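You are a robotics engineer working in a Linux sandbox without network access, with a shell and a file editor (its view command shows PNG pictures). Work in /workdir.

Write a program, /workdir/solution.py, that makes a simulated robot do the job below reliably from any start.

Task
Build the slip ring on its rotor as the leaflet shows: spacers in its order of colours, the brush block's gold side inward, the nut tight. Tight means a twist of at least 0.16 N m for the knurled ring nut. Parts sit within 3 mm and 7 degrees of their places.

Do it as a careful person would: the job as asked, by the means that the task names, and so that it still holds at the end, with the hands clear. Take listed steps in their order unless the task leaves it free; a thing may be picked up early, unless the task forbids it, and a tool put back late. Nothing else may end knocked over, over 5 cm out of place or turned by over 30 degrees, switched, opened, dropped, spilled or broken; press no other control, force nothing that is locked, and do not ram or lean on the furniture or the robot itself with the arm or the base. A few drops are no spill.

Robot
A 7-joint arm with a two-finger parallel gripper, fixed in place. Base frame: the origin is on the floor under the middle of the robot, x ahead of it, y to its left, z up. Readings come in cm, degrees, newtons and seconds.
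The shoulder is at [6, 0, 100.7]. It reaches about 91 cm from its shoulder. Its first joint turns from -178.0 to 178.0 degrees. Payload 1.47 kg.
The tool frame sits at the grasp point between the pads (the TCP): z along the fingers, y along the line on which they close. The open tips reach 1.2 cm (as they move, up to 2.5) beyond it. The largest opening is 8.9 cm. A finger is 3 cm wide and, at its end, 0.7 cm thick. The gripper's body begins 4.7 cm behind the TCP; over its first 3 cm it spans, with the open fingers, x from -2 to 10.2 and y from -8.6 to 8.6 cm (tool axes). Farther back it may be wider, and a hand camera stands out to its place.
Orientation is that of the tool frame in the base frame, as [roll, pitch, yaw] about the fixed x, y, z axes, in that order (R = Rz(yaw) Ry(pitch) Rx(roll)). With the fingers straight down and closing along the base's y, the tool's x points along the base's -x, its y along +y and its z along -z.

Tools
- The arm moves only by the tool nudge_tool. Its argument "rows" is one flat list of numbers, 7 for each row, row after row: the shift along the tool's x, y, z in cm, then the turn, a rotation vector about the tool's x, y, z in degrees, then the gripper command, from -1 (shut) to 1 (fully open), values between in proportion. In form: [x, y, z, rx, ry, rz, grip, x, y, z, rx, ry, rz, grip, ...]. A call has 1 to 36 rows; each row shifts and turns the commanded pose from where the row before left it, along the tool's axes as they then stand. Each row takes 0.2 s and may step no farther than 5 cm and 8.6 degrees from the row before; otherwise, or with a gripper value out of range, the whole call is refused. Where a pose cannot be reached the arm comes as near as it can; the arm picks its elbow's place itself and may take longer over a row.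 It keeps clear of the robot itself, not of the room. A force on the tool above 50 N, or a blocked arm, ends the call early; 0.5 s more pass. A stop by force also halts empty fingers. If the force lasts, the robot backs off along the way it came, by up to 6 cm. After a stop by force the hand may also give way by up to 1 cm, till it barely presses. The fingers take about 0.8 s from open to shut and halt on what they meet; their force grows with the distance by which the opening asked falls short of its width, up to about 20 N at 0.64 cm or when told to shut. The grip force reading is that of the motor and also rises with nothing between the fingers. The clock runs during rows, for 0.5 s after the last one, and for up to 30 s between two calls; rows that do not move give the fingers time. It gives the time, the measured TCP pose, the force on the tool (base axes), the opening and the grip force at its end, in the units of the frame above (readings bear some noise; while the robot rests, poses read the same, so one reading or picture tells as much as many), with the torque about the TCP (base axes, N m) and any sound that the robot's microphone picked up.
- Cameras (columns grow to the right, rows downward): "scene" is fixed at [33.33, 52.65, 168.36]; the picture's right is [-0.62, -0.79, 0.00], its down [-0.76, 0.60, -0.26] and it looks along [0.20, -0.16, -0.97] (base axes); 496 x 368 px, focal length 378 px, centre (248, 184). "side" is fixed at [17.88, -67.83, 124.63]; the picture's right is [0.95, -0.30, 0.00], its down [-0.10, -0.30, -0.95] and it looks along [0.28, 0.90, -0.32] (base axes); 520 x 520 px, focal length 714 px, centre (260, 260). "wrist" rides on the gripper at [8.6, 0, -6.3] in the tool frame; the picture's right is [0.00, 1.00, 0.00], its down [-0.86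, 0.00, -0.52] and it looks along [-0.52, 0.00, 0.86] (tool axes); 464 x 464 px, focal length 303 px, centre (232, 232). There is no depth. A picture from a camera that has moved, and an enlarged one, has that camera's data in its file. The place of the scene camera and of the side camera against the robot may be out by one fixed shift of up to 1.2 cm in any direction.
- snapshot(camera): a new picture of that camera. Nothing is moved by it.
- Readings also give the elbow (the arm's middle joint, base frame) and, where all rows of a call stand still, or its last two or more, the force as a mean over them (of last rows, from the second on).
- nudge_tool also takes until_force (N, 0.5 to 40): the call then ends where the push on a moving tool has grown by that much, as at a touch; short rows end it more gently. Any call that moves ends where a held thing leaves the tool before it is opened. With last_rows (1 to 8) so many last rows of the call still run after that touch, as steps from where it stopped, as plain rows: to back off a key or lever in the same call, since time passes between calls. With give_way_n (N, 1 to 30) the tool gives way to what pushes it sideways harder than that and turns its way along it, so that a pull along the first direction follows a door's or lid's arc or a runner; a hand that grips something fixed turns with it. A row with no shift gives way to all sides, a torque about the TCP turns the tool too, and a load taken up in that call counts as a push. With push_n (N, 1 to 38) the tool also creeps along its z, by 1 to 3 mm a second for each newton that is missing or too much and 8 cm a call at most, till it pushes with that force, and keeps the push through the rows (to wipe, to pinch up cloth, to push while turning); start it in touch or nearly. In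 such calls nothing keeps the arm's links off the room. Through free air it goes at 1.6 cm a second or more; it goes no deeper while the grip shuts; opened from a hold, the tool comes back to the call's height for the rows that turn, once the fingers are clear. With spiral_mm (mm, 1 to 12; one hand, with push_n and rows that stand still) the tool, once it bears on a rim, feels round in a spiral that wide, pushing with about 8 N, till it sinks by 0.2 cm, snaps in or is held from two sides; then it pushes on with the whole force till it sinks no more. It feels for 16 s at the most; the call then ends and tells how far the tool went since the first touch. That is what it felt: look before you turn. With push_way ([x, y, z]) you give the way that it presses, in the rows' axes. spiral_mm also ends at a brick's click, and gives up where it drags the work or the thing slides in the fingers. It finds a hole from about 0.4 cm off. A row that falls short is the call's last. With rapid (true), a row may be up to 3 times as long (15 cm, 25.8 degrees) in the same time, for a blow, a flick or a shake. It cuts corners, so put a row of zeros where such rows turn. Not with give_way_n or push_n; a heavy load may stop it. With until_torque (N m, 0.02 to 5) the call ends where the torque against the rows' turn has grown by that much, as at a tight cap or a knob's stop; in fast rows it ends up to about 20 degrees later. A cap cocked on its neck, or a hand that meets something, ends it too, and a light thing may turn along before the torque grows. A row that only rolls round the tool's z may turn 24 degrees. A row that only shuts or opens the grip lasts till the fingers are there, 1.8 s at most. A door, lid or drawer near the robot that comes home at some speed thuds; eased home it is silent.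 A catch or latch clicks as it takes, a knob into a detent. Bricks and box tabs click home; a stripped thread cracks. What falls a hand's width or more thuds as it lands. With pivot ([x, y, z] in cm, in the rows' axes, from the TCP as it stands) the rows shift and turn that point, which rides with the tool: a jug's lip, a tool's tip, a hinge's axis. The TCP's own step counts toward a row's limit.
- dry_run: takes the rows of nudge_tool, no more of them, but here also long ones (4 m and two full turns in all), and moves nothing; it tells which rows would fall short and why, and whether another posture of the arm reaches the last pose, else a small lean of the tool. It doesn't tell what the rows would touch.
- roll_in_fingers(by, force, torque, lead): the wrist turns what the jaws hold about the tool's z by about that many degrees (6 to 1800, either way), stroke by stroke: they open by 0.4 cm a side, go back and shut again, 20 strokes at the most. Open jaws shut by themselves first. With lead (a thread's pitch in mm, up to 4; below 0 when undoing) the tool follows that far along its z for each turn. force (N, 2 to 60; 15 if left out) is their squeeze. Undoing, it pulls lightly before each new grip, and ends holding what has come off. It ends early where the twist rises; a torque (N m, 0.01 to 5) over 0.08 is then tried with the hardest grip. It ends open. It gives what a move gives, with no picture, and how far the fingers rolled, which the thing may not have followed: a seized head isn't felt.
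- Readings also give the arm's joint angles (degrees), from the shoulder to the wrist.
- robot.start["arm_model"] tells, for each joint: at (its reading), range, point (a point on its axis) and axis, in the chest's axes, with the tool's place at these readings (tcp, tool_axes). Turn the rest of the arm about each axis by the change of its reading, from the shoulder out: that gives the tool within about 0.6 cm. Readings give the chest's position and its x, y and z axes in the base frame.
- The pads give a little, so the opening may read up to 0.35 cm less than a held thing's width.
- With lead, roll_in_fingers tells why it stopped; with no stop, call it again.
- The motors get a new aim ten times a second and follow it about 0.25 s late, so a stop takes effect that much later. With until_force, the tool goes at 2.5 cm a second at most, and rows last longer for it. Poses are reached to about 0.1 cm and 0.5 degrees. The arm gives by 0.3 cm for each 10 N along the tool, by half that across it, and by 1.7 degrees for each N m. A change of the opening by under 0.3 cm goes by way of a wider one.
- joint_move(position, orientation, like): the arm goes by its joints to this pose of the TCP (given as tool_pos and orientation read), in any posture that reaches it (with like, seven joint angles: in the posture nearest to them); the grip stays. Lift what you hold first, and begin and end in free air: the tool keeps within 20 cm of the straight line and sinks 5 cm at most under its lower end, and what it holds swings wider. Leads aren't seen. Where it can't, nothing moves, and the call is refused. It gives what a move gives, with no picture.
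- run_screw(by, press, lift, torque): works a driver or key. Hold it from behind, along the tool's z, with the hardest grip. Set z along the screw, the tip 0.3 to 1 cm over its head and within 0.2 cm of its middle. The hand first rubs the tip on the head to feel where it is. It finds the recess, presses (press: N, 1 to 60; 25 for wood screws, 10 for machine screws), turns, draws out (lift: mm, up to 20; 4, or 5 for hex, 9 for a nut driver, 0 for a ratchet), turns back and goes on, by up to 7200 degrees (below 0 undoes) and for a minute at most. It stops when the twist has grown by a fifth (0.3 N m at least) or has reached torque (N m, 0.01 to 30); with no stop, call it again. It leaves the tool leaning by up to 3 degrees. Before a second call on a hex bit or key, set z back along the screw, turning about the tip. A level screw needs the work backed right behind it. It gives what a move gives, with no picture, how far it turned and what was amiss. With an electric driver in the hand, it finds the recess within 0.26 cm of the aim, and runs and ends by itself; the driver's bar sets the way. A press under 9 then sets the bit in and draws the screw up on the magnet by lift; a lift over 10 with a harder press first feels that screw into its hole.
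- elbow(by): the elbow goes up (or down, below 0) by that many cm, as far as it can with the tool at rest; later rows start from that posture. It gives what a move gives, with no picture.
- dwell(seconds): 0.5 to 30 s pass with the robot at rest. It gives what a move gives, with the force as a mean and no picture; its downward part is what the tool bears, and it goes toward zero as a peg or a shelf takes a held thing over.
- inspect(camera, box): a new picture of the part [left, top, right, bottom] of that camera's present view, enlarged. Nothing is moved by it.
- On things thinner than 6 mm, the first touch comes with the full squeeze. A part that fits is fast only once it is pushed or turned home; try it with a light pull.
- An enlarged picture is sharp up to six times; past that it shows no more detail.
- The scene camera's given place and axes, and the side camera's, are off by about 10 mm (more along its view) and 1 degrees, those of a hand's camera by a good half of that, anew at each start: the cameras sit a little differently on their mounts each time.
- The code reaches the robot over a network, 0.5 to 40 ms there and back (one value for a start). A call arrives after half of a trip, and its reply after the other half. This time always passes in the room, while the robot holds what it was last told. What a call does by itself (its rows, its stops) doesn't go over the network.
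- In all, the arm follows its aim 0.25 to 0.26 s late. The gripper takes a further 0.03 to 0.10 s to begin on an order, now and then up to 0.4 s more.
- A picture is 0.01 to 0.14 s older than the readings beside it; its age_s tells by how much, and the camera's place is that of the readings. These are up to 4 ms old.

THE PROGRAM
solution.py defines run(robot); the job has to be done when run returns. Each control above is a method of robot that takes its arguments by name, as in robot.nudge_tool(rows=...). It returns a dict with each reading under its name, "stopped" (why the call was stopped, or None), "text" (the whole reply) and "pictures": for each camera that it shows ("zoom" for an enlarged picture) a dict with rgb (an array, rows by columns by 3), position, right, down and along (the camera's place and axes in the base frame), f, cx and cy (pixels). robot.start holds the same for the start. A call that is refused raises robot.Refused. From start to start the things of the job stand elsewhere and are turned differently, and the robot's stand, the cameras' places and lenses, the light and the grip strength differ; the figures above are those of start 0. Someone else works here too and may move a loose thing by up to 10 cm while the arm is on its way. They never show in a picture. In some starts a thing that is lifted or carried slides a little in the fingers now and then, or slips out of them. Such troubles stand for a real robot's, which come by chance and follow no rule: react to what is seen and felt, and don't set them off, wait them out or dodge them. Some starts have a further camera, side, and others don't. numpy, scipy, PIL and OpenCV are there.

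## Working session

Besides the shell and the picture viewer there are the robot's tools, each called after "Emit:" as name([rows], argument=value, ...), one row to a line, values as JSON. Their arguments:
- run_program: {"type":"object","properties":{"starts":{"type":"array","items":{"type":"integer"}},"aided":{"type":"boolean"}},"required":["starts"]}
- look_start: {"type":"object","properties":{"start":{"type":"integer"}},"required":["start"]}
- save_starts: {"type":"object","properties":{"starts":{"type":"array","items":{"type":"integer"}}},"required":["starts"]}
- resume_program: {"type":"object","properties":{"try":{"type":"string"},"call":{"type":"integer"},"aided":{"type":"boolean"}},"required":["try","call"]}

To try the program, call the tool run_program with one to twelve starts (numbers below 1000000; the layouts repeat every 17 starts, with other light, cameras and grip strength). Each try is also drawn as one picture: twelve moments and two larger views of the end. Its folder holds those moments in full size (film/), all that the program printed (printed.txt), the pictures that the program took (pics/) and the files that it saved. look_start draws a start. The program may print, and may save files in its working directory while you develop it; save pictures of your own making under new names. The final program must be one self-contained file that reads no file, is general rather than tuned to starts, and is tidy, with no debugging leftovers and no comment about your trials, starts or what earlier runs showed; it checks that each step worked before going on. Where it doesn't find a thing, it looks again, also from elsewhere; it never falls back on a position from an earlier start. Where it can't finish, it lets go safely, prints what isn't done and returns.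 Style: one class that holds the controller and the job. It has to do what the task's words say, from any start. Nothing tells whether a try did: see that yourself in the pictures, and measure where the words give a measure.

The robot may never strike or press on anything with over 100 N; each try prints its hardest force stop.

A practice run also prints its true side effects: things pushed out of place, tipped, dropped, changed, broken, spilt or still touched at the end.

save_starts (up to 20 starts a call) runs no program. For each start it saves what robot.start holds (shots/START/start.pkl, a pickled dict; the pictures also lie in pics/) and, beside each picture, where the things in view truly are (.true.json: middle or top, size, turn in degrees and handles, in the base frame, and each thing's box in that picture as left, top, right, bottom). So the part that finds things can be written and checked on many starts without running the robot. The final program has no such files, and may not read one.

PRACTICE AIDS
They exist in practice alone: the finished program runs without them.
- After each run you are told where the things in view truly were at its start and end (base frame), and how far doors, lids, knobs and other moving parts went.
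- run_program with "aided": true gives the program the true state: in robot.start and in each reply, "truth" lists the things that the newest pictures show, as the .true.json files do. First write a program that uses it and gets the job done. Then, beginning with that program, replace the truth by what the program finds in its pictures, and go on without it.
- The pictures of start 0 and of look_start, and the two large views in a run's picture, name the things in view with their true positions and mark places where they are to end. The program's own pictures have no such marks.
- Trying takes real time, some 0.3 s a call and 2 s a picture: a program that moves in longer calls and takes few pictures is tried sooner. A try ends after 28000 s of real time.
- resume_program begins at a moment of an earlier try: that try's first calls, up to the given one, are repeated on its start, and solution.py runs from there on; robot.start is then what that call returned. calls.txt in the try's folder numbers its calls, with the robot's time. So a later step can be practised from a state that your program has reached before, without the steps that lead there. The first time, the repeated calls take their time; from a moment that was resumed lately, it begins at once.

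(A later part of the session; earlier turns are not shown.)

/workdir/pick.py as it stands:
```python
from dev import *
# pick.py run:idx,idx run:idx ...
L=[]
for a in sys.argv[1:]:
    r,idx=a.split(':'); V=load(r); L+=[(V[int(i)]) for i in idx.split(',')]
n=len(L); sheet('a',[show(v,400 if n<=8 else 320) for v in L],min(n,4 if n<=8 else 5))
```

Emit:
run_program(starts=[301,302,303,304,305,306,307,308,309,310,311,312])

```text
start 301: the program ran to its end; ended at 728 s after 327 calls; force stops 0; side effects: none; picture: runs/026_start301/film.png
truly, at the start (base frame, cm): ball bearing middle [46.9, 30.5, 74.5], turned -63.0 degrees; red spacer middle [27.5, 36.9, 74.4], turned 79.0 degrees; brass contact ring middle [31.4, 47.0, 74.4], turned -95.0 degrees; purple spacer middle [23.6, 52.4, 74.4], turned -77.0 degrees; brass contact ring middle [41.5, 21.5, 74.4], turned 73.0 degrees; green spacer middle [35.7, 55.1, 74.4], turned -95.0 degrees; brass contact ring middle [42.2, 43.7, 74.4], turned -170.0 degrees; blue spacer middle [21.2, 44.9, 74.4], turned 69.0 degrees; ball bearing middle [29.6, 27.4, 74.5], turned 94.0 degrees; clear housing middle [61.3, 28.3, 77.9], turned 76.0 degrees; orange brush block middle [54.5, 23.6, 77.7], turned -37.0 degrees; end cover middle [60.5, 16.4, 74.4], turned 94.0 degrees; knurled ring nut middle [48.2, 19.9, 74.6], turned -45.0 degrees; blue lead middle [62.9, 6.4, 74.2]
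truly, at the end (base frame, cm): ball bearing middle [37.8, 35.0, 83.7], turned -72.0 degrees; red spacer middle [37.8, 35.0, 77.8], turned 101.0 degrees; brass contact ring middle [37.8, 35.0, 82.0], turned -110.0 degrees; purple spacer middle [37.8, 35.0, 79.5], turned -101.0 degrees; brass contact ring middle [37.8, 35.0, 80.3], turned 90.0 degrees; green spacer middle [37.8, 35.0, 81.1], turned -180.0 degrees; brass contact ring middle [37.8, 35.0, 78.6], turned 156.0 degrees; blue spacer middle [37.8, 35.0, 82.8], turned 46.0 degrees; ball bearing middle [37.8, 35.0, 76.9], turned 47.0 degrees; clear housing middle [37.4, 34.6, 80.3], turned -47.0 degrees; orange brush block middle [35.9, 33.1, 80.5], turned -47.0 degrees; end cover middle [37.8, 35.0, 84.7], turned 135.0 degrees; knurled ring nut middle [37.8, 35.0, 85.8], turned -16.0 degrees; slip ring rotor middle [37.8, 35.0, 80.4], turned -44.0 degrees; brush stand middle [54.4, 23.6, 74.9], turned -37.0 degrees; leaflet middle [57.2, 54.4, 87.3], turned -45.0 degrees
The slip ring is built and its nut is tight.

start 302: the program ran to its end; ended at 740 s after 333 calls; force stops 0; side effects: none; picture: runs/026_start302/film.png
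truly, at the start (base frame, cm): ball bearing middle [48.9, 49.3, 74.5], turned -64.0 degrees; red spacer middle [45.9, 23.5, 74.4], turned 113.0 degrees; brass contact ring middle [55.0, 20.8, 74.4], turned -143.0 degrees; purple spacer middle [81.7, 19.3, 74.4], turned -127.0 degrees; brass contact ring middle [32.7, 48.5, 74.4], turned 67.0 degrees; green spacer middle [69.4, 33.6, 74.4], turned 7.0 degrees; brass contact ring middle [38.6, 51.9, 74.4], turned -57.0 degrees; blue spacer middle [59.5, 45.7, 74.4], turned -21.0 degrees; ball bearing middle [66.1, 28.3, 74.5], turned -129.0 degrees; clear housing middle [61.2, 14.6, 77.9], turned -144.0 degrees; orange brush block middle [68.5, 11.7, 77.7], turned -49.0 degrees; end cover middle [44.8, 31.2, 74.4], turned -26.0 degrees; knurled ring nut middle [60.8, 37.6, 74.6], turned 180.0 degrees
truly, at the end (base frame, cm): ball bearing middle [55.5, 31.5, 83.7], turned -78.0 degrees; red spacer middle [55.5, 31.5, 77.8], turned 133.0 degrees; brass contact ring middle [55.5, 31.5, 78.6], turned -108.0 degrees; purple spacer middle [55.5, 31.5, 79.5], turned -107.0 degrees; brass contact ring middle [55.5, 31.5, 80.3], turned 40.0 degrees; green spacer middle [55.5, 31.5, 81.1], turned 2.0 degrees; brass contact ring middle [55.5, 31.5, 82.0], turned -81.0 degrees; blue spacer middle [55.5, 31.5, 82.8], turned -28.0 degrees; ball bearing middle [55.5, 31.5, 76.9], turned -121.0 degrees; clear housing middle [55.1, 31.0, 80.3], turned -43.0 degrees; orange brush block middle [53.7, 29.5, 80.5], turned -43.0 degrees; end cover middle [55.5, 31.5, 84.7], turned -141.0 degrees; knurled ring nut middle [55.5, 31.5, 85.8], turned 177.0 degrees; slip ring rotor middle [55.5, 31.5, 80.4], turned -44.0 degrees; brush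 stand middle [68.5, 11.6, 74.9], turned -49.0 degrees; leaflet middle [74.6, 49.9, 87.3], turned -45.0 degrees
The slip ring is built and its nut is tight.

start 303: the program ran to its end; ended at 937 s after 399 calls; force stops 0; side effects: none; picture: runs/026_start303/film.png
truly, at the start (base frame, cm): ball bearing middle [54.9, -33.6, 74.5], turned 158.0 degrees; red spacer middle [15.4, -42.8, 74.4], turned 117.0 degrees; brass contact ring middle [24.0, -61.9, 74.4], turned 24.0 degrees; purple spacer middle [39.0, -34.6, 74.4], turned -32.0 degrees; brass contact ring middle [28.4, -58.4, 74.4], turned -132.0 degrees; green spacer middle [24.3, -31.0, 74.4], turned -61.0 degrees; brass contact ring middle [44.5, -39.1, 74.4], turned -7.0 degrees; blue spacer middle [47.4, -29.1, 74.4], turned -24.0 degrees; ball bearing middle [16.2, -50.8, 74.5], turned -149.0 degrees; clear housing middle [36.8, -49.3, 77.9], turned -148.0 degrees; orange brush block middle [15.6, -61.8, 77.7], turned -146.0 degrees; end cover middle [4.1, -59.5, 74.4], turned 153.0 degrees; knurled ring nut middle [6.8, -51.5, 74.6], turned 150.0 degrees; slip ring rotor middle [27.9, -44.9, 80.4], turned -135.0 degrees; brush stand middle [15.6, -61.8, 74.9], turned -146.0 degrees; leaflet middle [49.0, -62.0, 87.3], turned -135.0 degrees
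truly, at the end (base frame, cm): ball bearing middle [27.9, -44.9, 83.7], turned -175.0 degrees; red spacer middle [27.9, -44.9, 77.8], turned 122.0 degrees; brass contact ring middle [27.9, -44.9, 80.3], turned -57.0 degrees; purple spacer middle [27.9, -44.9, 79.5], turned -47.0 degrees; brass contact ring middle [27.9, -44.9, 78.6], turned -88.0 degrees; green spacer middle [27.9, -44.9, 81.1], turned -77.0 degrees; brass contact ring middle [27.9, -44.9, 82.0], turned -28.0 degrees; blue spacer middle [27.9, -44.9, 82.8], turned -52.0 degrees; ball bearing middle [27.9, -44.9, 76.9], turned -156.0 degrees; clear housing middle [28.4, -44.7, 80.3], turned 117.0 degrees; orange brush block middle [30.2, -43.7, 80.5], turned 117.0 degrees; end cover middle [27.9, -44.9, 84.7], turned 43.0 degrees; knurled ring nut middle [27.9, -44.9, 85.8], turned -175.0 degrees; slip ring rotor middle [27.9, -44.9, 80.4], turned -133.0 degrees; leaflet middle [49.0, -62.0, 87.3], turned -135.0 degrees; brush stand middle [15.8, -61.7, 74.9], turned -145.0 degrees
Stopped at the last check of the brush block: it is not seen in its pocket. Not done: the last check of the brush block.

start 304: the program ran to its end; ended at 925 s after 419 calls; force stops 0; side effects: none; picture: runs/026_start304/film.png
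truly, at the start (base frame, cm): ball bearing middle [50.4, 51.5, 74.5], turned 4.0 degrees; red spacer middle [40.1, 49.6, 74.4], turned 85.0 degrees; brass contact ring middle [54.6, 46.5, 74.4], turned 70.0 degrees; purple spacer middle [34.2, 45.3, 74.4], turned 112.0 degrees; brass contact ring middle [27.0, 40.6, 74.4], turned -160.0 degrees; green spacer middle [42.9, 32.4, 74.4], turned 48.0 degrees; brass contact ring middle [59.2, 43.8, 74.4], turned 135.0 degrees; blue spacer middle [66.5, 36.2, 74.4], turned -150.0 degrees; ball bearing middle [40.2, 40.8, 74.5], turned -32.0 degrees; clear housing middle [64.3, 12.9, 77.9], turned -73.0 degrees; orange brush block middle [73.7, 29.0, 77.7], turned -13.0 degrees; end cover middle [55.8, 17.8, 74.4], turned 26.0 degrees; knurled ring nut middle [48.2, 26.2, 74.6], turned 131.0 degrees; scrap tray middle [15.9, 59.0, 75.4], turned -45.0 degrees; black clamp knob middle [4.6, 68.9, 83.2], turned -45.0 degrees; blue contact lid middle [4.6, 68.9, 81.7], turned -45.0 degrees
truly, at the end (base frame, cm): ball bearing middle [52.0, 35.0, 83.7], turned -64.0 degrees; red spacer middle [52.0, 35.0, 77.8], turned 72.0 degrees; brass contact ring middle [52.0, 35.0, 78.6], turned 129.0 degrees; purple spacer middle [52.0, 35.0, 79.5], turned 93.0 degrees; brass contact ring middle [52.0, 35.0, 82.0], turned 177.0 degrees; green spacer middle [52.0, 35.0, 81.1], turned 28.0 degrees; brass contact ring middle [52.0, 35.0, 80.3], turned 146.0 degrees; blue spacer middle [52.0, 35.0, 82.8], turned -109.0 degrees; ball bearing middle [52.0, 35.0, 76.9], turned -43.0 degrees; clear housing middle [51.6, 34.6, 80.3], turned -45.0 degrees; orange brush block middle [50.2, 33.1, 80.5], turned -45.0 degrees; end cover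 middle [52.0, 35.0, 84.7], turned 41.0 degrees; knurled ring nut middle [52.0, 35.0, 85.8], turned -75.0 degrees; slip ring rotor middle [52.0, 35.0, 80.4], turned -43.0 degrees; brush stand middle [73.7, 28.9, 74.9], turned -12.0 degrees; leaflet middle [72.0, 52.7, 87.3], turned -43.0 degrees
The slip ring is built and its nut is tight.

start 305: the program ran to its end; ended at 714 s after 324 calls; force stops 0; side effects: none; picture: runs/026_start305/film.png
truly, at the start (base frame, cm): ball bearing middle [44.2, 23.1, 74.5], turned 159.0 degrees; red spacer middle [46.1, 51.6, 74.4], turned 64.0 degrees; brass contact ring middle [34.0, 67.8, 74.4], turned 180.0 degrees; purple spacer middle [52.0, 40.6, 74.4], turned 82.0 degrees; brass contact ring middle [49.9, 31.4, 74.4], turned 123.0 degrees; green spacer middle [21.9, 56.9, 74.4], turned -55.0 degrees; brass contact ring middle [28.7, 51.7, 74.4], turned -64.0 degrees; blue spacer middle [31.5, 57.0, 74.4], turned -46.0 degrees; ball bearing middle [16.9, 50.0, 74.5], turned 145.0 degrees; clear housing middle [39.3, 54.8, 77.9], turned -23.0 degrees; orange brush block middle [54.5, 17.6, 77.7], turned -16.0 degrees; end cover middle [34.8, 32.8, 74.4], turned -30.0 degrees; knurled ring nut middle [29.9, 45.0, 74.6], turned 104.0 degrees; slip ring rotor middle [41.4, 38.5, 80.4], turned -45.0 degrees; brush stand middle [54.5, 17.6, 74.9], turned -16.0 degrees; leaflet middle [60.7, 57.9, 87.3], turned -45.0 degrees
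truly, at the end (base frame, cm): ball bearing middle [41.4, 38.5, 76.9], turned 174.0 degrees; red spacer middle [41.4, 38.5, 77.8], turned 154.0 degrees; brass contact ring middle [41.4, 38.6, 82.0], turned 170.0 degrees; purple spacer middle [41.4, 38.6, 79.5], turned 116.0 degrees; brass contact ring middle [41.4, 38.6, 78.6], turned 139.0 degrees; green spacer middle [41.4, 38.6, 81.1], turned -82.0 degrees; brass contact ring middle [41.4, 38.5, 80.3], turned -82.0 degrees; blue spacer middle [41.3, 38.6, 82.8], turned -144.0 degrees; ball bearing middle [41.4, 38.6, 83.7], turned 115.0 degrees; clear housing middle [41.0, 38.1, 80.3], turned -43.0 degrees; orange brush block middle [39.6, 36.7, 80.5], turned -43.0 degrees; end cover middle [41.4, 38.6, 84.7], turned 29.0 degrees; knurled ring nut middle [41.4, 38.6, 85.8], turned 98.0 degrees; slip ring rotor middle [41.4, 38.6, 80.4], turned -45.0 degrees; brush stand middle [54.5, 17.6, 74.9], turned -16.0 degrees; leaflet middle [60.7, 57.9, 87.3], turned -45.0 degrees
The slip ring is built and its nut is tight.

start 306: the program ran to its end; ended at 730 s after 329 calls; force stops 0; side effects: none; picture: runs/026_start306/film.png
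truly, at the start (base frame, cm): ball bearing middle [48.5, 54.0, 74.5], turned -68.0 degrees; red spacer middle [56.3, 52.7, 74.4], turned -137.0 degrees; brass contact ring middle [58.9, 45.4, 74.4], turned 113.0 degrees; purple spacer middle [46.4, 30.5, 74.4], turned -125.0 degrees; brass contact ring middle [69.1, 54.3, 74.4], turned 53.0 degrees; green spacer middle [65.0, 43.3, 74.4], turned 36.0 degrees; brass contact ring middle [49.8, 39.6, 74.4], turned 134.0 degrees; blue spacer middle [44.6, 47.6, 74.4], turned 29.0 degrees; ball bearing middle [59.0, 61.8, 74.5], turned 29.0 degrees; clear housing middle [63.5, 22.8, 77.9], turned 6.0 degrees; orange brush block middle [57.1, 19.9, 77.7], turned -124.0 degrees; end cover middle [49.3, 11.5, 74.4], turned -76.0 degrees; knurled ring nut middle [50.8, 24.8, 74.6], turned 75.0 degrees; blue lead middle [54.0, -4.9, 74.2]; red lead middle [54.1, -16.0, 74.2]; brush stand middle [57.1, 19.9, 74.9], turned -124.0 degrees
truly, at the end (base frame, cm): ball bearing middle [56.5, 33.0, 76.9], turned -86.0 degrees; red spacer middle [56.5, 33.0, 77.8], turned -162.0 degrees; brass contact ring middle [56.5, 33.1, 80.3], turned 115.0 degrees; purple spacer middle [56.5, 33.0, 79.5], turned -143.0 degrees; brass contact ring middle [56.5, 33.0, 82.0], turned 45.0 degrees; green spacer middle [56.5, 33.0, 81.1], turned 33.0 degrees; brass contact ring middle [56.5, 33.0, 78.6], turned 176.0 degrees; blue spacer middle [56.5, 33.0, 82.8], turned 13.0 degrees; ball bearing middle [56.5, 33.0, 83.7], turned 13.0 degrees; clear housing middle [55.9, 33.0, 80.3], turned -92.0 degrees; orange brush block middle [53.9, 33.1, 80.5], turned -92.0 degrees; end cover middle [56.5, 33.0, 84.7], turned -58.0 degrees; knurled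 ring nut middle [56.5, 33.1, 85.8], turned -142.0 degrees; slip ring rotor middle [56.5, 33.0, 80.4], turned -90.0 degrees; brush stand middle [57.0, 19.8, 74.9], turned -123.0 degrees; leaflet middle [83.9, 33.0, 87.3], turned -90.0 degrees
The slip ring is built and its nut is tight.

start 307: the program ran to its end; ended at 1135 s after 491 calls; force stops 0; side effects: none; picture: runs/026_start307/film.png
truly, at the start (base frame, cm): ball bearing middle [28.5, 31.4, 74.5], turned 9.0 degrees; red spacer middle [50.6, 30.5, 74.4], turned -163.0 degrees; brass contact ring middle [35.0, 44.3, 74.4], turned 167.0 degrees; purple spacer middle [15.5, 45.1, 74.4], turned -66.0 degrees; brass contact ring middle [48.9, 42.3, 74.4], turned -71.0 degrees; green spacer middle [24.1, 58.3, 74.4], turned 166.0 degrees; brass contact ring middle [20.9, 53.0, 74.4], turned -34.0 degrees; blue spacer middle [29.3, 47.3, 74.4], turned -65.0 degrees; ball bearing middle [14.0, 52.0, 74.5], turned 37.0 degrees; clear housing middle [57.0, 15.3, 77.9], turned 138.0 degrees; orange brush block middle [59.2, 25.5, 77.7], turned -42.0 degrees; end cover middle [39.6, 49.4, 74.4], turned 81.0 degrees; knurled ring nut middle [43.0, 25.4, 74.6], turned -76.0 degrees; slip ring rotor middle [37.8, 35.0, 80.4], turned -45.0 degrees; brush stand middle [59.2, 25.5, 74.9], turned -42.0 degrees; blue lead middle [62.9, 6.4, 74.2]
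truly, at the end (base frame, cm): ball bearing middle [37.8, 35.0, 76.9], turned 9.0 degrees; red spacer middle [37.8, 35.0, 77.8], turned -150.0 degrees; brass contact ring middle [37.8, 35.0, 78.6], turned 76.0 degrees; purple spacer middle [37.8, 35.0, 79.5], turned -90.0 degrees; brass contact ring middle [37.8, 35.0, 80.3], turned -5.0 degrees; green spacer middle [37.8, 35.0, 81.1], turned 154.0 degrees; brass contact ring middle [37.8, 35.0, 82.0], turned -76.0 degrees; blue spacer middle [37.8, 35.0, 82.8], turned -74.0 degrees; ball bearing middle [37.8, 35.0, 83.7], turned 23.0 degrees; clear housing middle [37.4, 34.6, 80.3], turned -45.0 degrees; orange brush block middle [36.0, 33.1, 80.5], turned -45.0 degrees; end cover middle [37.8, 35.0, 84.7], turned 23.0 degrees; knurled ring nut middle [37.8, 35.0, 85.8], turned -51.0 degrees; slip ring rotor middle [37.8, 35.0, 80.4], turned -44.0 degrees; brush stand middle [59.2, 25.5, 74.9], turned -42.0 degrees; leaflet middle [57.2, 54.4, 87.3], turned -45.0 degrees
The slip ring is built and its nut is tight.

start 308: the program ran to its end; ended at 848 s after 371 calls; force stops 0; side effects: none; picture: runs/026_start308/film.png
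truly, at the start (base frame, cm): ball bearing middle [25.9, 59.2, 74.5], turned 94.0 degrees; red spacer middle [25.4, 40.0, 74.4], turned -141.0 degrees; brass contact ring middle [33.2, 46.4, 74.4], turned -157.0 degrees; purple spacer middle [53.2, 39.9, 74.4], turned -168.0 degrees; brass contact ring middle [29.8, 51.5, 74.4], turned -120.0 degrees; green spacer middle [22.5, 45.3, 74.4], turned -83.0 degrees; brass contact ring middle [34.7, 54.9, 74.4], turned 116.0 degrees; blue spacer middle [40.1, 50.4, 74.4], turned -2.0 degrees; ball bearing middle [43.0, 21.9, 74.5], turned -102.0 degrees; clear housing middle [61.2, 34.6, 77.9], turned -44.0 degrees; orange brush block middle [52.6, 25.5, 77.7], turned -54.0 degrees; end cover middle [63.9, 20.9, 74.4], turned -8.0 degrees; knurled ring nut middle [55.8, 16.5, 74.6], turned 162.0 degrees; slip ring rotor middle [41.4, 38.5, 80.4], turned -45.0 degrees; scrap tray middle [5.3, 62.6, 75.4], turned -45.0 degrees
truly, at the end (base frame, cm): ball bearing middle [41.4, 38.6, 83.7], turned 81.0 degrees; red spacer middle [41.4, 38.6, 77.8], turned 173.0 degrees; brass contact ring middle [41.4, 38.6, 78.6], turned 161.0 degrees; purple spacer middle [41.4, 38.6, 79.5], turned 127.0 degrees; brass contact ring middle [41.4, 38.6, 82.0], turned -137.0 degrees; green spacer middle [41.4, 38.5, 81.1], turned -105.0 degrees; brass contact ring middle [41.4, 38.6, 80.3], turned 102.0 degrees; blue spacer middle [41.4, 38.6, 82.8], turned -5.0 degrees; ball bearing middle [41.4, 38.6, 76.9], turned -107.0 degrees; clear housing middle [41.0, 38.1, 80.3], turned -44.0 degrees; orange brush block middle [39.6, 36.7, 80.5], turned -44.0 degrees; end cover middle [41.4, 38.5, 84.7], turned 176.0 degrees; knurled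 ring nut middle [41.4, 38.5, 85.8], turned -162.0 degrees; slip ring rotor middle [41.4, 38.5, 80.4], turned -44.0 degrees; brush stand middle [52.7, 25.5, 74.9], turned -54.0 degrees; leaflet middle [60.7, 57.9, 87.3], turned -45.0 degrees
The slip ring is built and its nut is tight.

start 309: the program ran to its end; ended at 775 s after 352 calls; force stops 0; side effects: none; picture: runs/026_start309/film.png
truly, at the start (base frame, cm): ball bearing middle [18.7, 53.0, 74.5], turned 135.0 degrees; red spacer middle [29.8, 55.9, 74.4], turned 64.0 degrees; brass contact ring middle [27.9, 45.4, 74.4], turned 170.0 degrees; purple spacer middle [55.0, 15.0, 74.4], turned -116.0 degrees; brass contact ring middle [36.0, 61.3, 74.4], turned -113.0 degrees; green spacer middle [54.4, 42.7, 74.4], turned 8.0 degrees; brass contact ring middle [40.9, 44.7, 74.4], turned 67.0 degrees; blue spacer middle [24.9, 36.9, 74.4], turned -138.0 degrees; ball bearing middle [41.9, 19.6, 74.5], turned 23.0 degrees; clear housing middle [59.3, 36.4, 77.9], turned 92.0 degrees; orange brush block middle [55.8, 25.5, 77.7], turned -82.0 degrees; end cover middle [37.7, 28.7, 74.4], turned 85.0 degrees; knurled ring nut middle [50.5, 11.4, 74.6], turned 67.0 degrees; slip ring rotor middle [44.9, 35.0, 80.4], turned -45.0 degrees; scrap tray middle [8.8, 59.0, 75.4], turned -45.0 degrees
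truly, at the end (base frame, cm): ball bearing middle [44.9, 35.0, 83.7], turned 49.0 degrees; red spacer middle [44.9, 35.0, 77.8], turned 27.0 degrees; brass contact ring middle [44.9, 35.0, 80.3], turned 146.0 degrees; purple spacer middle [44.9, 35.0, 79.5], turned -98.0 degrees; brass contact ring middle [44.9, 35.0, 82.0], turned -137.0 degrees; green spacer middle [44.9, 35.0, 81.1], turned -84.0 degrees; brass contact ring middle [44.9, 35.0, 78.6], turned 63.0 degrees; blue spacer middle [44.9, 35.0, 82.8], turned -161.0 degrees; ball bearing middle [44.9, 35.0, 76.9], turned 31.0 degrees; clear housing middle [44.5, 34.6, 80.3], turned -45.0 degrees; orange brush block middle [43.1, 33.2, 80.5], turned -45.0 degrees; end cover middle [44.9, 35.0, 84.7], turned -75.0 degrees; knurled ring nut middle [44.9, 35.0, 85.8], turned 101.0 degrees; slip ring rotor middle [44.9, 35.0, 80.4], turned -47.0 degrees; brush stand middle [55.8, 25.6, 74.9], turned -82.0 degrees; leaflet middle [63.4, 54.4, 87.3], turned -44.0 degrees
The slip ring is built and its nut is tight.

start 310: the program ran to its end; ended at 816 s after 366 calls; force stops 0; side effects: none; picture: runs/026_start310/film.png
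truly, at the start (base frame, cm): ball bearing middle [14.5, 55.2, 74.5], turned -157.0 degrees; red spacer middle [33.1, 42.2, 74.4], turned -121.0 degrees; brass contact ring middle [37.5, 38.1, 74.4], turned 111.0 degrees; purple spacer middle [34.2, 70.8, 74.4], turned 17.0 degrees; brass contact ring middle [31.7, 65.1, 74.4], turned -67.0 degrees; green spacer middle [40.3, 62.7, 74.4], turned -16.0 degrees; brass contact ring middle [48.2, 52.8, 74.4], turned -60.0 degrees; blue spacer middle [44.1, 57.8, 74.4], turned -145.0 degrees; ball bearing middle [32.0, 34.9, 74.5], turned -160.0 degrees; clear housing middle [65.3, 35.3, 77.9], turned 8.0 degrees; orange brush block middle [54.2, 34.9, 77.7], turned -21.0 degrees; end cover middle [23.7, 48.9, 74.4], turned 60.0 degrees; knurled ring nut middle [43.8, 28.9, 74.6], turned -147.0 degrees; scrap tray middle [5.3, 69.6, 75.4], turned -45.0 degrees
truly, at the end (base frame, cm): ball bearing middle [41.4, 45.6, 83.7], turned -179.0 degrees; red spacer middle [41.4, 45.6, 77.8], turned 164.0 degrees; brass contact ring middle [41.4, 45.6, 78.6], turned 61.0 degrees; purple spacer middle [41.4, 45.6, 79.5], turned 30.0 degrees; brass contact ring middle [41.4, 45.6, 82.0], turned -84.0 degrees; green spacer middle [41.4, 45.6, 81.1], turned -56.0 degrees; brass contact ring middle [41.4, 45.6, 80.3], turned -110.0 degrees; blue spacer middle [41.4, 45.7, 82.8], turned 169.0 degrees; ball bearing middle [41.4, 45.6, 76.9], turned -178.0 degrees; clear housing middle [41.0, 45.2, 80.3], turned -48.0 degrees; orange brush block middle [39.5, 43.9, 80.5], turned -47.0 degrees; end cover middle [41.4, 45.6, 84.7], turned 41.0 degrees; knurled ring nut middle [41.4, 45.6, 85.8], turned -122.0 degrees; slip ring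 rotor middle [41.4, 45.6, 80.4], turned -46.0 degrees; brush stand middle [54.2, 34.9, 74.9], turned -21.0 degrees; leaflet middle [60.7, 63.5, 87.3], turned -45.0 degrees
The slip ring is built and its nut is tight.

start 311: the program ran to its end; ended at 951 s after 419 calls; force stops 0; side effects: none; picture: runs/026_start311/film.png
truly, at the start (base frame, cm): ball bearing middle [18.9, 55.8, 74.5], turned -164.0 degrees; red spacer middle [32.7, 39.0, 74.4], turned -90.0 degrees; brass contact ring middle [40.2, 74.7, 74.4], turned 14.0 degrees; purple spacer middle [53.3, 49.2, 74.4], turned 19.0 degrees; brass contact ring middle [32.7, 60.4, 74.4], turned 89.0 degrees; green spacer middle [58.9, 45.6, 74.4], turned -123.0 degrees; brass contact ring middle [32.2, 48.0, 74.4], turned 154.0 degrees; blue spacer middle [35.6, 67.8, 74.4], turned 51.0 degrees; ball bearing middle [41.6, 52.4, 74.5], turned -27.0 degrees; clear housing middle [50.8, 26.9, 77.9], turned -140.0 degrees; orange brush block middle [62.9, 31.8, 77.7], turned -15.0 degrees; end cover middle [56.1, 15.8, 74.4], turned 131.0 degrees; knurled ring nut middle [56.5, 35.6, 74.6], turned -61.0 degrees; slip ring rotor middle [44.9, 42.1, 80.4], turned -45.0 degrees
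truly, at the end (base frame, cm): ball bearing middle [44.9, 42.1, 83.7], turned 165.0 degrees; red spacer middle [44.9, 42.0, 77.8], turned -95.0 degrees; brass contact ring middle [44.9, 42.1, 82.0], turned 25.0 degrees; purple spacer middle [44.9, 42.0, 79.5], turned 65.0 degrees; brass contact ring middle [44.9, 42.1, 80.3], turned 69.0 degrees; green spacer middle [44.9, 42.1, 81.1], turned -58.0 degrees; brass contact ring middle [44.9, 42.1, 78.6], turned 142.0 degrees; blue spacer middle [44.9, 42.1, 82.8], turned 28.0 degrees; ball bearing middle [44.9, 42.1, 76.9], turned -53.0 degrees; clear housing middle [44.5, 41.7, 80.3], turned -46.0 degrees; orange brush block middle [43.0, 40.3, 80.5], turned -46.0 degrees; end cover middle [44.9, 42.0, 84.7], turned 159.0 degrees; knurled ring nut middle [44.9, 42.1, 85.8], turned -18.0 degrees; slip ring rotor middle [44.9, 42.1, 80.4], turned -46.0 degrees; brush stand middle [62.9, 31.8, 74.9], turned -15.0 degrees; leaflet middle [64.3, 61.4, 87.3], turned -45.0 degrees
The slip ring is built and its nut is tight.

start 312: the program ran to its end; ended at 731 s after 336 calls; force stops 0; side effects: none; picture: runs/026_start312/film.png
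truly, at the start (base frame, cm): ball bearing middle [48.5, 56.3, 74.5], turned -172.0 degrees; red spacer middle [27.7, 69.4, 74.4], turned -95.0 degrees; brass contact ring middle [26.2, 57.2, 74.4], turned 170.0 degrees; purple spacer middle [35.9, 60.0, 74.4], turned -104.0 degrees; brass contact ring middle [42.3, 54.5, 74.4], turned -112.0 degrees; green spacer middle [24.1, 45.4, 74.4], turned -54.0 degrees; brass contact ring middle [45.0, 34.6, 74.4], turned -144.0 degrees; blue spacer middle [15.6, 64.0, 74.4], turned 17.0 degrees; ball bearing middle [50.5, 39.9, 74.5], turned -87.0 degrees; clear housing middle [29.3, 49.4, 77.9], turned 55.0 degrees; orange brush block middle [58.2, 30.7, 77.7], turned -7.0 degrees; end cover middle [63.1, 37.4, 74.4], turned 138.0 degrees; knurled ring nut middle [34.6, 41.4, 74.6], turned -79.0 degrees; slip ring rotor middle [41.4, 45.6, 80.4], turned -45.0 degrees
truly, at the end (base frame, cm): ball bearing middle [41.4, 45.6, 83.7], turned 149.0 degrees; red spacer middle [41.4, 45.6, 77.8], turned -103.0 degrees; brass contact ring middle [41.4, 45.6, 82.0], turned 134.0 degrees; purple spacer middle [41.4, 45.6, 79.5], turned -116.0 degrees; brass contact ring middle [41.4, 45.6, 78.6], turned -118.0 degrees; green spacer middle [41.4, 45.6, 81.1], turned 140.0 degrees; brass contact ring middle [41.4, 45.6, 80.3], turned -132.0 degrees; blue spacer middle [41.3, 45.6, 82.8], turned -60.0 degrees; ball bearing middle [41.4, 45.6, 76.9], turned -72.0 degrees; clear housing middle [41.0, 45.2, 80.3], turned -44.0 degrees; orange brush block middle [39.6, 43.8, 80.5], turned -44.0 degrees; end cover middle [41.4, 45.6, 84.7], turned 157.0 degrees; knurled ring nut middle [41.4, 45.6, 85.8], turned -52.0 degrees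; slip ring rotor middle [41.4, 45.6, 80.4], turned -43.0 degrees; brush stand middle [58.2, 30.7, 74.9], turned -7.0 degrees; leaflet middle [60.7, 65.0, 87.3], turned -45.0 degrees
The slip ring is built and its nut is tight.
```

```bash
cd /workdir; N=14 python3 lg.py 026
```

```text
== 026_start301 ok
 L338 v45 #183 nudge n4 {'push_n': 8, 'spiral_mm': 3, } t325.4 [37.9, 35.2, 84.9] [179.7, -0.1, 48.7] gap3.01 the tool went since the first touch: [-0
 L412 v55 HELD housing True [0.17 0.02 7.14] moved [0.08 0.02 0.  ] tilt -0.2 (+0.0) spin +0.5 q 0.53
== 026_start302 ok
 L43 v14 read_leaflet() -> None
 L167 v28 NEW brass [101.24  13.81] 0.6
== 026_start303 Stopped at the last check of the brush block: it is not seen in its pocket. Not done: the last check of the brush block.
 L98 v20 #56 nudge n8  t119.6 [15.31, -42.64, 90.82] [179.9, 0.3, -77.3] gap1.98 heard: thud
 L99 v20 #57 nudge n5  t120.7 [17.46, -43.06, 90.78] [-179.6, 0.0, -75.2] gap0.0 stopped in row 3: the held thing left the tool; the commanded pose i
 L107 v23 NEW red [ 15.79 -42.59] 2.8
 L132 v27 #77 nudge n8  t178.1 [15.81, -42.57, 90.9] [179.9, 0.1, -77.1] gap0.0 stopped in row 8: the held thing left the tool; the commanded pose is 
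 L140 v30 NEW red [ 15.74 -42.44] 2.8
 L277 v46 #155 nudge n8  t323.9 [24.05, -61.59, 90.79] [-179.7, 0.0, -134.1] gap0.01 stopped in row 8: the held thing left the tool; the commanded pos
 L285 v49 NEW brass [ 21.33 -59.31] 2.7
 L437 v66 #243 nudge n4 {'push_n': 8, 'spiral_mm': 3, } t500.6 [28.17, -44.89, 84.91] [179.9, -0.1, -63.4] gap2.98 the tool went since the first touch
 L510 v76 HELD housing True [-0.08  0.06  7.06] moved [0.02 0.06 0.  ] tilt 0.1 (+0.0) spin +0.6 q 0.56
 L708 v99 measure(<>, [ 27.94 -44.88  82.06]) -> (None, (<>, <>, <>))
 L709 v99 block_lift() -> None
== 026_start304 ok
 L148 v27 NEW brass [54.67 46.7 ] 2.4
 L249 v39 #140 nudge n7  t271.1 [51.88, 34.89, 90.99] [-180.0, -4.8, 37.5] gap0.0 heard: thud stopped in row 7: the held thing left the tool; the comm
 L256 v42 ring_lift(brass) -> None
 L263 v42 press([52.01 35.   80.76], 37.27) -> None
 L269 v45 ring_lift(brass) -> None
 L276 v48 NEW brass [56.79 39.13] 2.6
 L506 v75 HELD housing True [-0.18 -0.02  7.54] moved [-0.23 -0.02  0.32] tilt 1.2 (+1.4) spin +0.2 q 0.55
 L514 v75 #291 nudge n4 {'push_n': 8, 'spiral_mm': 3, } t538.6 [51.97, 34.91, 83.56] [-179.6, -4.2, 44.6] gap4.19 the tool went since the first touch:
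== 026_start305 ok
 L413 v55 HELD housing True [-0.02 -0.11  7.09] moved [-0.06 -0.11  0.  ] tilt -0.2 (+0.0) spin +0.6 q 0.49
== 026_start306 ok
 L420 v57 HELD housing True [-0.04  0.03  7.1 ] moved [-0.1   0.03  0.  ] tilt 0.2 (+0.5) spin -0.2 q 0.68
== 026_start307 ok
 L136 v24 #76 nudge n8  t154.3 [37.6, 36.35, 90.94] [180.0, -0.2, 55.3] gap0.02 heard: thud stopped in row 8: the held thing left the tool; the comman
 L143 v27 ring_lift(brass) -> None
 L150 v27 press([37.82 35.04 79.47], 47.77) -> None
 L156 v30 ring_lift(brass) -> None
 L163 v33 NEW brass [31.57 45.53] 1.0
 L198 v38 NEW brass [52.53 31.01] 2.8
 L300 v50 #176 nudge n14  t378.8 [39.06, 35.67, 91.03] [-179.9, -0.6, 38.2] gap0.0 heard: thud stopped in row 14: the held thing left the tool; the co
 L307 v53 ring_lift(brass) -> None
 L315 v53 press([37.82 35.04 80.77], 47.77) -> None
 L321 v56 ring_lift(brass) -> None
 L328 v59 NEW brass [42.17 38.01] 2.7
 L428 v71 grasp(([20.89 53.06 76.55], 74.32, 0), 2.80) -> False
 L429 v71 take_ring(<brass at=[20.89 53.06 73.97]>) -> False
 L434 v72 NEW brass [19.13 47.56] 0.9
== 026_start308 ok
 L327 v44 #177 nudge n8  t305.0 [40.12, 50.41, 90.99] [180.0, -0.1, 55.9] gap0.02 stopped in row 8: the held thing left the tool; the commanded pose i
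 L335 v47 NEW blue [40.17 50.29] 2.8; block [62.72 42.05] 0.5
 L445 v62 HELD housing True [ 0.03 -0.01  7.22] moved [ 0.09 -0.01  0.  ] tilt 0.4 (+0.5) spin -0.7 q 0.57
 L534 v73 #290 nudge n8  t544.0 [63.89, 21.06, 87.12] [-179.6, -0.5, -0.7] gap0.0 stopped in row 8: the held thing left the tool; the commanded pose i
 L543 v76 NEW cover [63.83 21.01] 2.0; nut [87.58 24.49] 0.6
 L562 v81 NEW cover [68.41 25.32] 0.9
 L563 v81 take_ring(<cover at=[63.89 21.   73.94]>) -> False
 L567 v82 NEW nut [90.2  22.95] 0.6
== 026_start309 ok
 L407 v55 HELD housing True [-0.01 -0.05  7.07] moved [-0.   -0.05  0.  ] tilt 0.0 (+0.0) spin +0.6 q 0.67
 L537 v71 grasp(([50.28 11.8  76.59], 14.40, 0), 3.00) -> False
 L538 v71 take_ring(<nut at=[50.28 11.8  74.02]>) -> False
 L543 v72 NEW nut [45.17 19.67] 0.8
 L551 v74 take_ring(<nut at=[50.28 11.8  74.02]>) -> False
== 026_start310 ok
 L42 v14 read_leaflet() -> None
 L344 v46 #188 nudge n4 {'push_n': 8, 'spiral_mm': 3, } t346.9 [41.3, 45.48, 85.02] [179.9, -5.7, 51.9] gap3.01 the tool went since the first touch: [
 L362 v50 NEW bearing [22.98 55.15] 0.8
 L363 v50 take_ring(<bearing at=[14.53 55.08 73.93]>) -> False
 L428 v59 HELD housing True [-0.52  0.03  7.04] moved [0.05 0.03 0.  ] tilt 5.9 (+0.0) spin +0.2 q 0.61
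== 026_start311 ok
 L80 v18 ring_lift(bearing) -> -0.26
 L412 v54 #224 nudge n14  t379.4 [47.66, 35.21, 95.45] [-179.9, -0.1, 2.5] gap0.0 heard: thud stopped in row 10: the held thing left the tool; the com
 L496 v67 NEW housing [26.06 52.6 ] 1.9
 L532 v74 HELD housing True [-0.05  0.07  7.03] moved [0.02 0.07 0.  ] tilt -0.2 (+0.0) spin -0.3 q 0.49
== 026_start312 ok
 L421 v55 HELD housing True [ 0.   -0.01  7.06] moved [-0.03 -0.01  0.  ] tilt -0.1 (+0.0) spin +0.8 q 0.48
```

```bash
cd /workdir && sed -n '600,712p' runs/026_start303/log.txt | grep -v "^lower\|search_pose\|^approach" | sed -E 's/.push_way[^}]*//; s/ j\[[^]]*\]//' | cut -c1-230 | tail -62; python3 pick.py 026_start303:85,86,92,95,96,97,98,99
```

```text
put_ring(cover) -> True
  #352 nudge n1  t713.3 [27.95, -45.16, 86.6] [-179.8, -0.3, -64.1] F[0.07, 0.32, 0.6] gap5.28
  #353 nudge n2  t714.2 [27.87, -45.07, 90.18] [179.9, -0.5, -64.1] F[-0.5, -1.1, -0.4] gap5.28
  #354 inspect view92
ring_lift(cover) -> -0.02
add(cover) -> None
ring_grasp(<kind=nut at=[  6.75 -51.54  73.86]>) -> ([  6.75 -51.54  76.42], -89.15, 0)
  #355 nudge n8  t716.6 [6.93, -51.45, 90.13] [179.9, 0.0, -89.2] F[0.5, 0.6, -0.2] gap4.34
  #356 snapshot view93
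  #357 nudge n20 {'until_force': 5} t721.6 [6.59, -51.6, 80.32] [179.9, 0.0, -89.2] F[-0.9, -0.4, 0.3] gap4.34
  #358 inspect view94
  #359 nudge n5 {'until_force': 5} t723.4 [6.85, -51.47, 77.88] [179.9, -0.1, -89.2] F[0.1, 0.1, -0.2] gap4.34
  #360 nudge n1  t724.4 [6.78, -51.53, 77.62] [-179.7, 0.2, -89.2] F[0.2, -0.2, -0.9] gap4.34
  #361 nudge n5 {'until_force': 5} t725.9 [6.83, -51.45, 76.49] [-179.9, -0.2, -88.7] F[-0.5, 0.9, -0.2] gap4.34
  #362 nudge n1  t727.1 [6.82, -51.45, 76.52] [-179.9, -0.2, -88.8] F[-0.5, -0.06, 0.4] gap2.98
grasp(([  6.8  -51.49  76.42], -89.15, 0), 3.00) -> True
take_ring(<kind=nut at=[  6.8  -51.49  73.86]>) -> True
  #363 nudge n8  t729.2 [6.72, -51.58, 90.83] [-179.9, -0.3, -88.8] F[-0.1, 0.0, -1.6] gap2.98
  #364 nudge n8  t731.4 [28.06, -44.92, 90.72] [179.7, 0.1, -64.1] F[0.3, 0.3, -1.1] gap2.98
  #365 inspect view95
HELD nut True [0.01 0.   2.66] moved [-0.02  0.    0.  ] tilt 0.2 (+0.0) spin -0.0 q 0.88
  #366 nudge n1  t732.7 [27.93, -44.85, 90.68] [-179.9, -0.2, -64.1] F[0.4, -0.4, -0.4] gap2.98
  #367 nudge n4 {'until_force': 5} t734.0 [27.9, -44.81, 89.14] [-179.9, -0.3, -63.6] F[0.1, 0.0, -1.6] gap2.98
  #368 nudge n1  t734.7 [27.99, -44.86, 89.15] [-179.9, -0.3, -64.1] F[-0.9, -0.6, -1.0] gap2.98
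  #369 nudge n6 {'until_force': 4} t736.6 [27.88, -44.81, 88.28] [179.8, 0.1, -64.1] F[0.1, 0.1, -2.3] gap2.98
insert([ 27.94 -44.88  86.16], 0.55) -> True
  #370 nudge n3 {'until_force': 6} t737.9 [27.92, -44.9, 88.27] [179.9, -0.3, -64.0] F[-0.9, 0.2, -1.3] gap2.98 stopped in row 3: the force on the tool changed by as much as was asked; the commanded pose now lies on the row's line
put_ring(nut) -> True
  #371 nudge n1  t738.8 [27.82, -44.88, 88.3] [179.9, -0.3, -64.0] F[0.16, 0.06, 0.28] gap4.26
  #372 nudge n1  t739.6 [27.93, -44.7, 90.09] [-179.8, -0.3, -64.1] F[0.1, 0.6, 0.6] gap4.26
  #373 nudge n1  t740.8 [27.89, -45.03, 90.07] [179.9, -0.1, -63.6] F[-0.4, 0.2, 0.0] gap4.56
  #374 nudge n1  t741.5 [27.97, -44.92, 90.09] [179.8, -0.1, -63.5] F[0.3, 0.1, 0.0] gap4.44
  #375 nudge n10 {'until_force': 5} t744.1 [27.96, -44.71, 87.79] [-179.8, 0.4, -63.6] F[0.0, 0.1, 0.1] gap4.44
  #376 nudge n1  t744.8 [27.92, -44.97, 87.84] [179.8, -0.1, -63.5] F[-0.2, 0.7, 0.4] gap4.44
  #377 nudge n1  t745.6 [27.98, -44.87, 87.81] [179.8, -0.1, -63.5] F[-0.5, -0.1, -0.7] gap4.44
  #378 nudge n1  t746.7 [27.95, -44.9, 87.83] [-179.8, 0.2, -63.6] F[0.02, -0.15, 0.38] gap2.95
  #379 roll_ n0 {'by': 540, 'force': 15, 'torque': 0.2, 'lead': 1.0} t785.0 [27.87, -44.9, 87.7] [-179.2, 0.6, -63.9] F[0.02, -0.04, 0.04] gap4.39 fingers rolled: 540.0 strokes: 5
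  #380 nudge n1  t785.8 [28.02, -44.89, 87.86] [-179.9, -0.2, -63.9] F[-0.4, 0.3, 0.5] gap4.39
  #381 nudge n1  t786.5 [27.91, -44.87, 87.7] [-179.9, -0.1, -63.9] F[0.1, 0.3, 0.2] gap4.39
  #382 nudge n1  t787.6 [27.9, -44.84, 87.72] [-180.0, -0.1, -63.9] F[-0.16, -0.04, -0.14] gap2.97
  #383 roll_ n0 {'by': 540, 'force': 15, 'torque': 0.2, 'lead': 1.0} t825.7 [27.97, -44.84, 87.6] [-180.0, 0.4, -64.1] F[0.27, -0.03, 0.28] gap4.39 fingers rolled: 540.0 strokes: 5
  #384 nudge n1  t826.4 [27.96, -44.86, 87.68] [-180.0, 0.4, -64.1] F[-0.5, 0.2, 0.9] gap4.39
  #385 nudge n1  t827.5 [27.95, -44.87, 87.69] [-180.0, 0.4, -64.1] F[-0.15, -0.13, 0.2] gap2.96
  #386 roll_ n0 {'by': 540, 'force': 15, 'torque': 0.2, 'lead': 1.0} t865.6 [27.91, -44.93, 87.55] [179.8, -0.1, 175.8] F[0.07, 0.23, -0.06] gap4.41 fingers rolled: 540.0 strokes: 5
  #387 nudge n1  t866.3 [27.98, -44.92, 87.86] [179.9, 0.3, 175.8] F[-0.5, 1.0, 0.9] gap4.41
  #388 nudge n1  t867.4 [27.94, -44.93, 87.71] [179.9, 0.3, 175.9] F[-0.1, -0.16, 0.18] gap2.93
  #389 roll_ n0 {'by': 540, 'force': 15, 'torque': 0.2, 'lead': 1.0} t912.8 [27.9, -44.92, 87.63] [-179.6, 0.8, -126.1] F[0.17, 0.06, -0.12] gap4.45 fingers rolled: 499.0 strokes: 5 stopped: the twist at the wrist rose to the torq
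  #390 nudge n1  t913.8 [27.9, -44.92, 87.63] [-179.6, 0.8, -126.1] F[0.16, 0.08, 0.06] gap5.61
  #391 nudge n2  t914.7 [27.83, -44.77, 90.19] [180.0, 0.6, -126.1] F[0.4, 0.3, -1.0] gap5.61
  #392 inspect view96
ring_lift(nut) -> 0.23
add(nut) -> None
  #393 nudge n27  t920.8 [31.13, -39.64, 97.5] [-180.0, 5.0, 61.0] F[-0.6, 0.0, -0.1] gap8.88
  #394 inspect view97
  #395 nudge n36  t928.6 [21.63, -43.76, 97.54] [179.8, 5.4, 171.1] F[-0.5, -0.8, 0.2] gap8.88
  #396 inspect view98
  #397 nudge n27  t935.4 [34.06, -45.39, 97.5] [-179.8, 5.0, -4.1] F[0.7, 0.1, -0.3] gap8.88
  #398 inspect view99
measure(<>, [ 27.94 -44.88  82.06]) -> (None, (<>, <>, <>))
block_lift() -> None
  #399 nudge n1  t937.0 [34.07, -45.37, 99.95] [179.8, 5.2, -4.3] F[0.9, -0.5, -0.6] gap8.88
END foot [ 27.94 -44.88  73.86] front -45.0307202588768 leaflet namespace(origin=array([ 41.83, -54.97,  73.86]), axes=array([[ 0.71, -0.7 , -0.  ],
```

View /workdir/v/a.png

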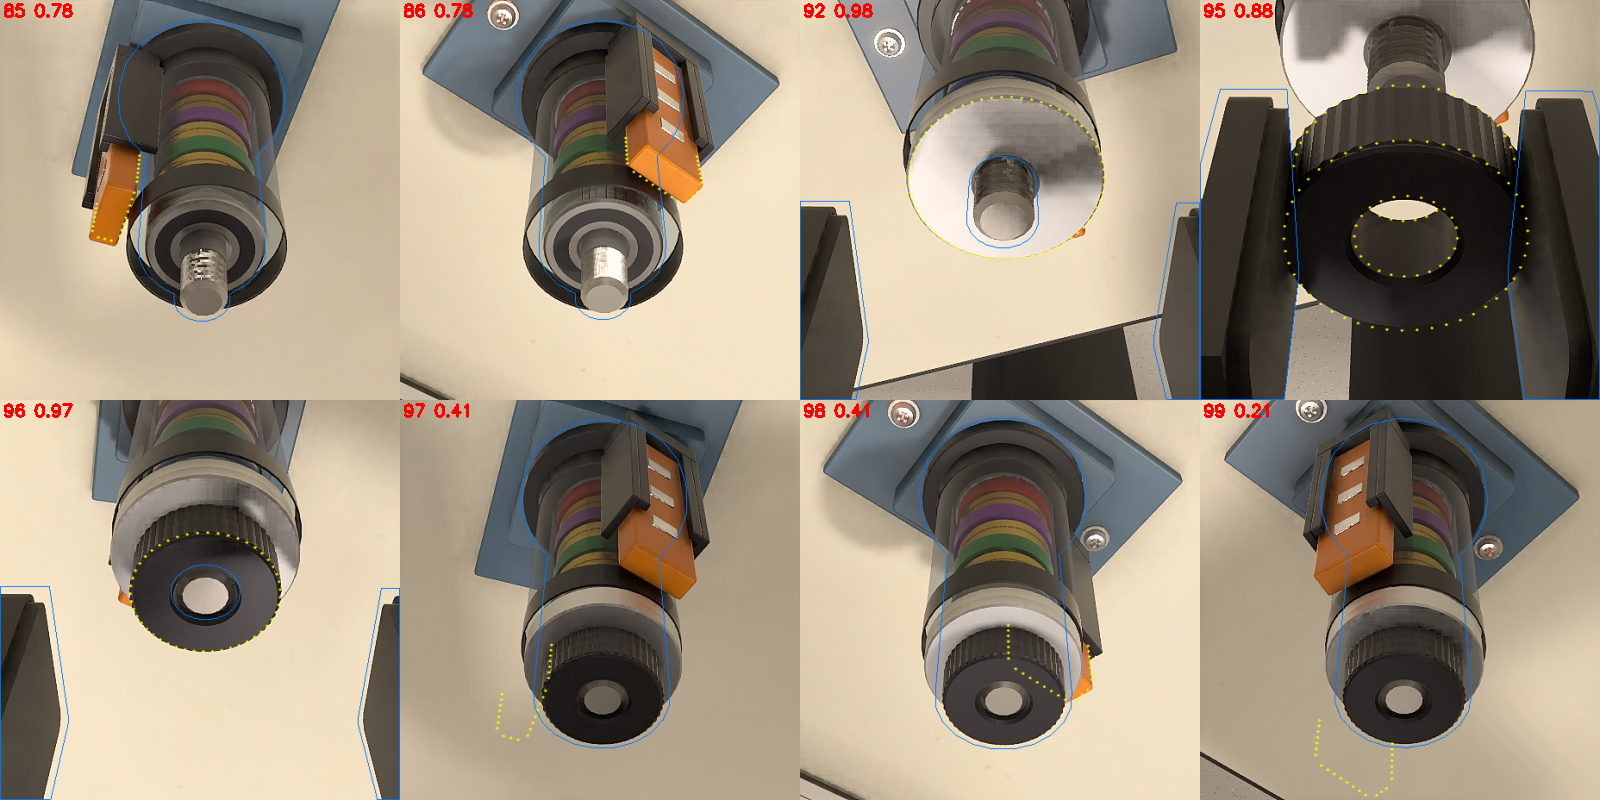

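```bash
cd /workdir && python3 pick.py 026_start305:55 026_start312:55 026_start311:74 026_start304:75 026_start301:55 026_start302:55,56 026_start307:78; grep -h "HELD housing" runs/02[56]*/log.txt | awk '{printf "%s ", $NF}'; grep -h "^END" runs/02[56]*/log.txt | grep -o "foot [^]]*" | awk '{printf "%s ", $NF}'
```

```text
0.70 0.58 0.54 0.71 0.58 0.52 0.68 0.60 0.53 0.70 0.56 0.55 0.49 0.68 0.63 0.57 0.67 0.61 0.49 0.48 74.02 74.08 73.98 74.04 74. 73.94 74.02 73.96 73.97 74. 73.86 73.96 73.98 73.92 73.97 73.94 74.02 73.93 74. 73.87 
```

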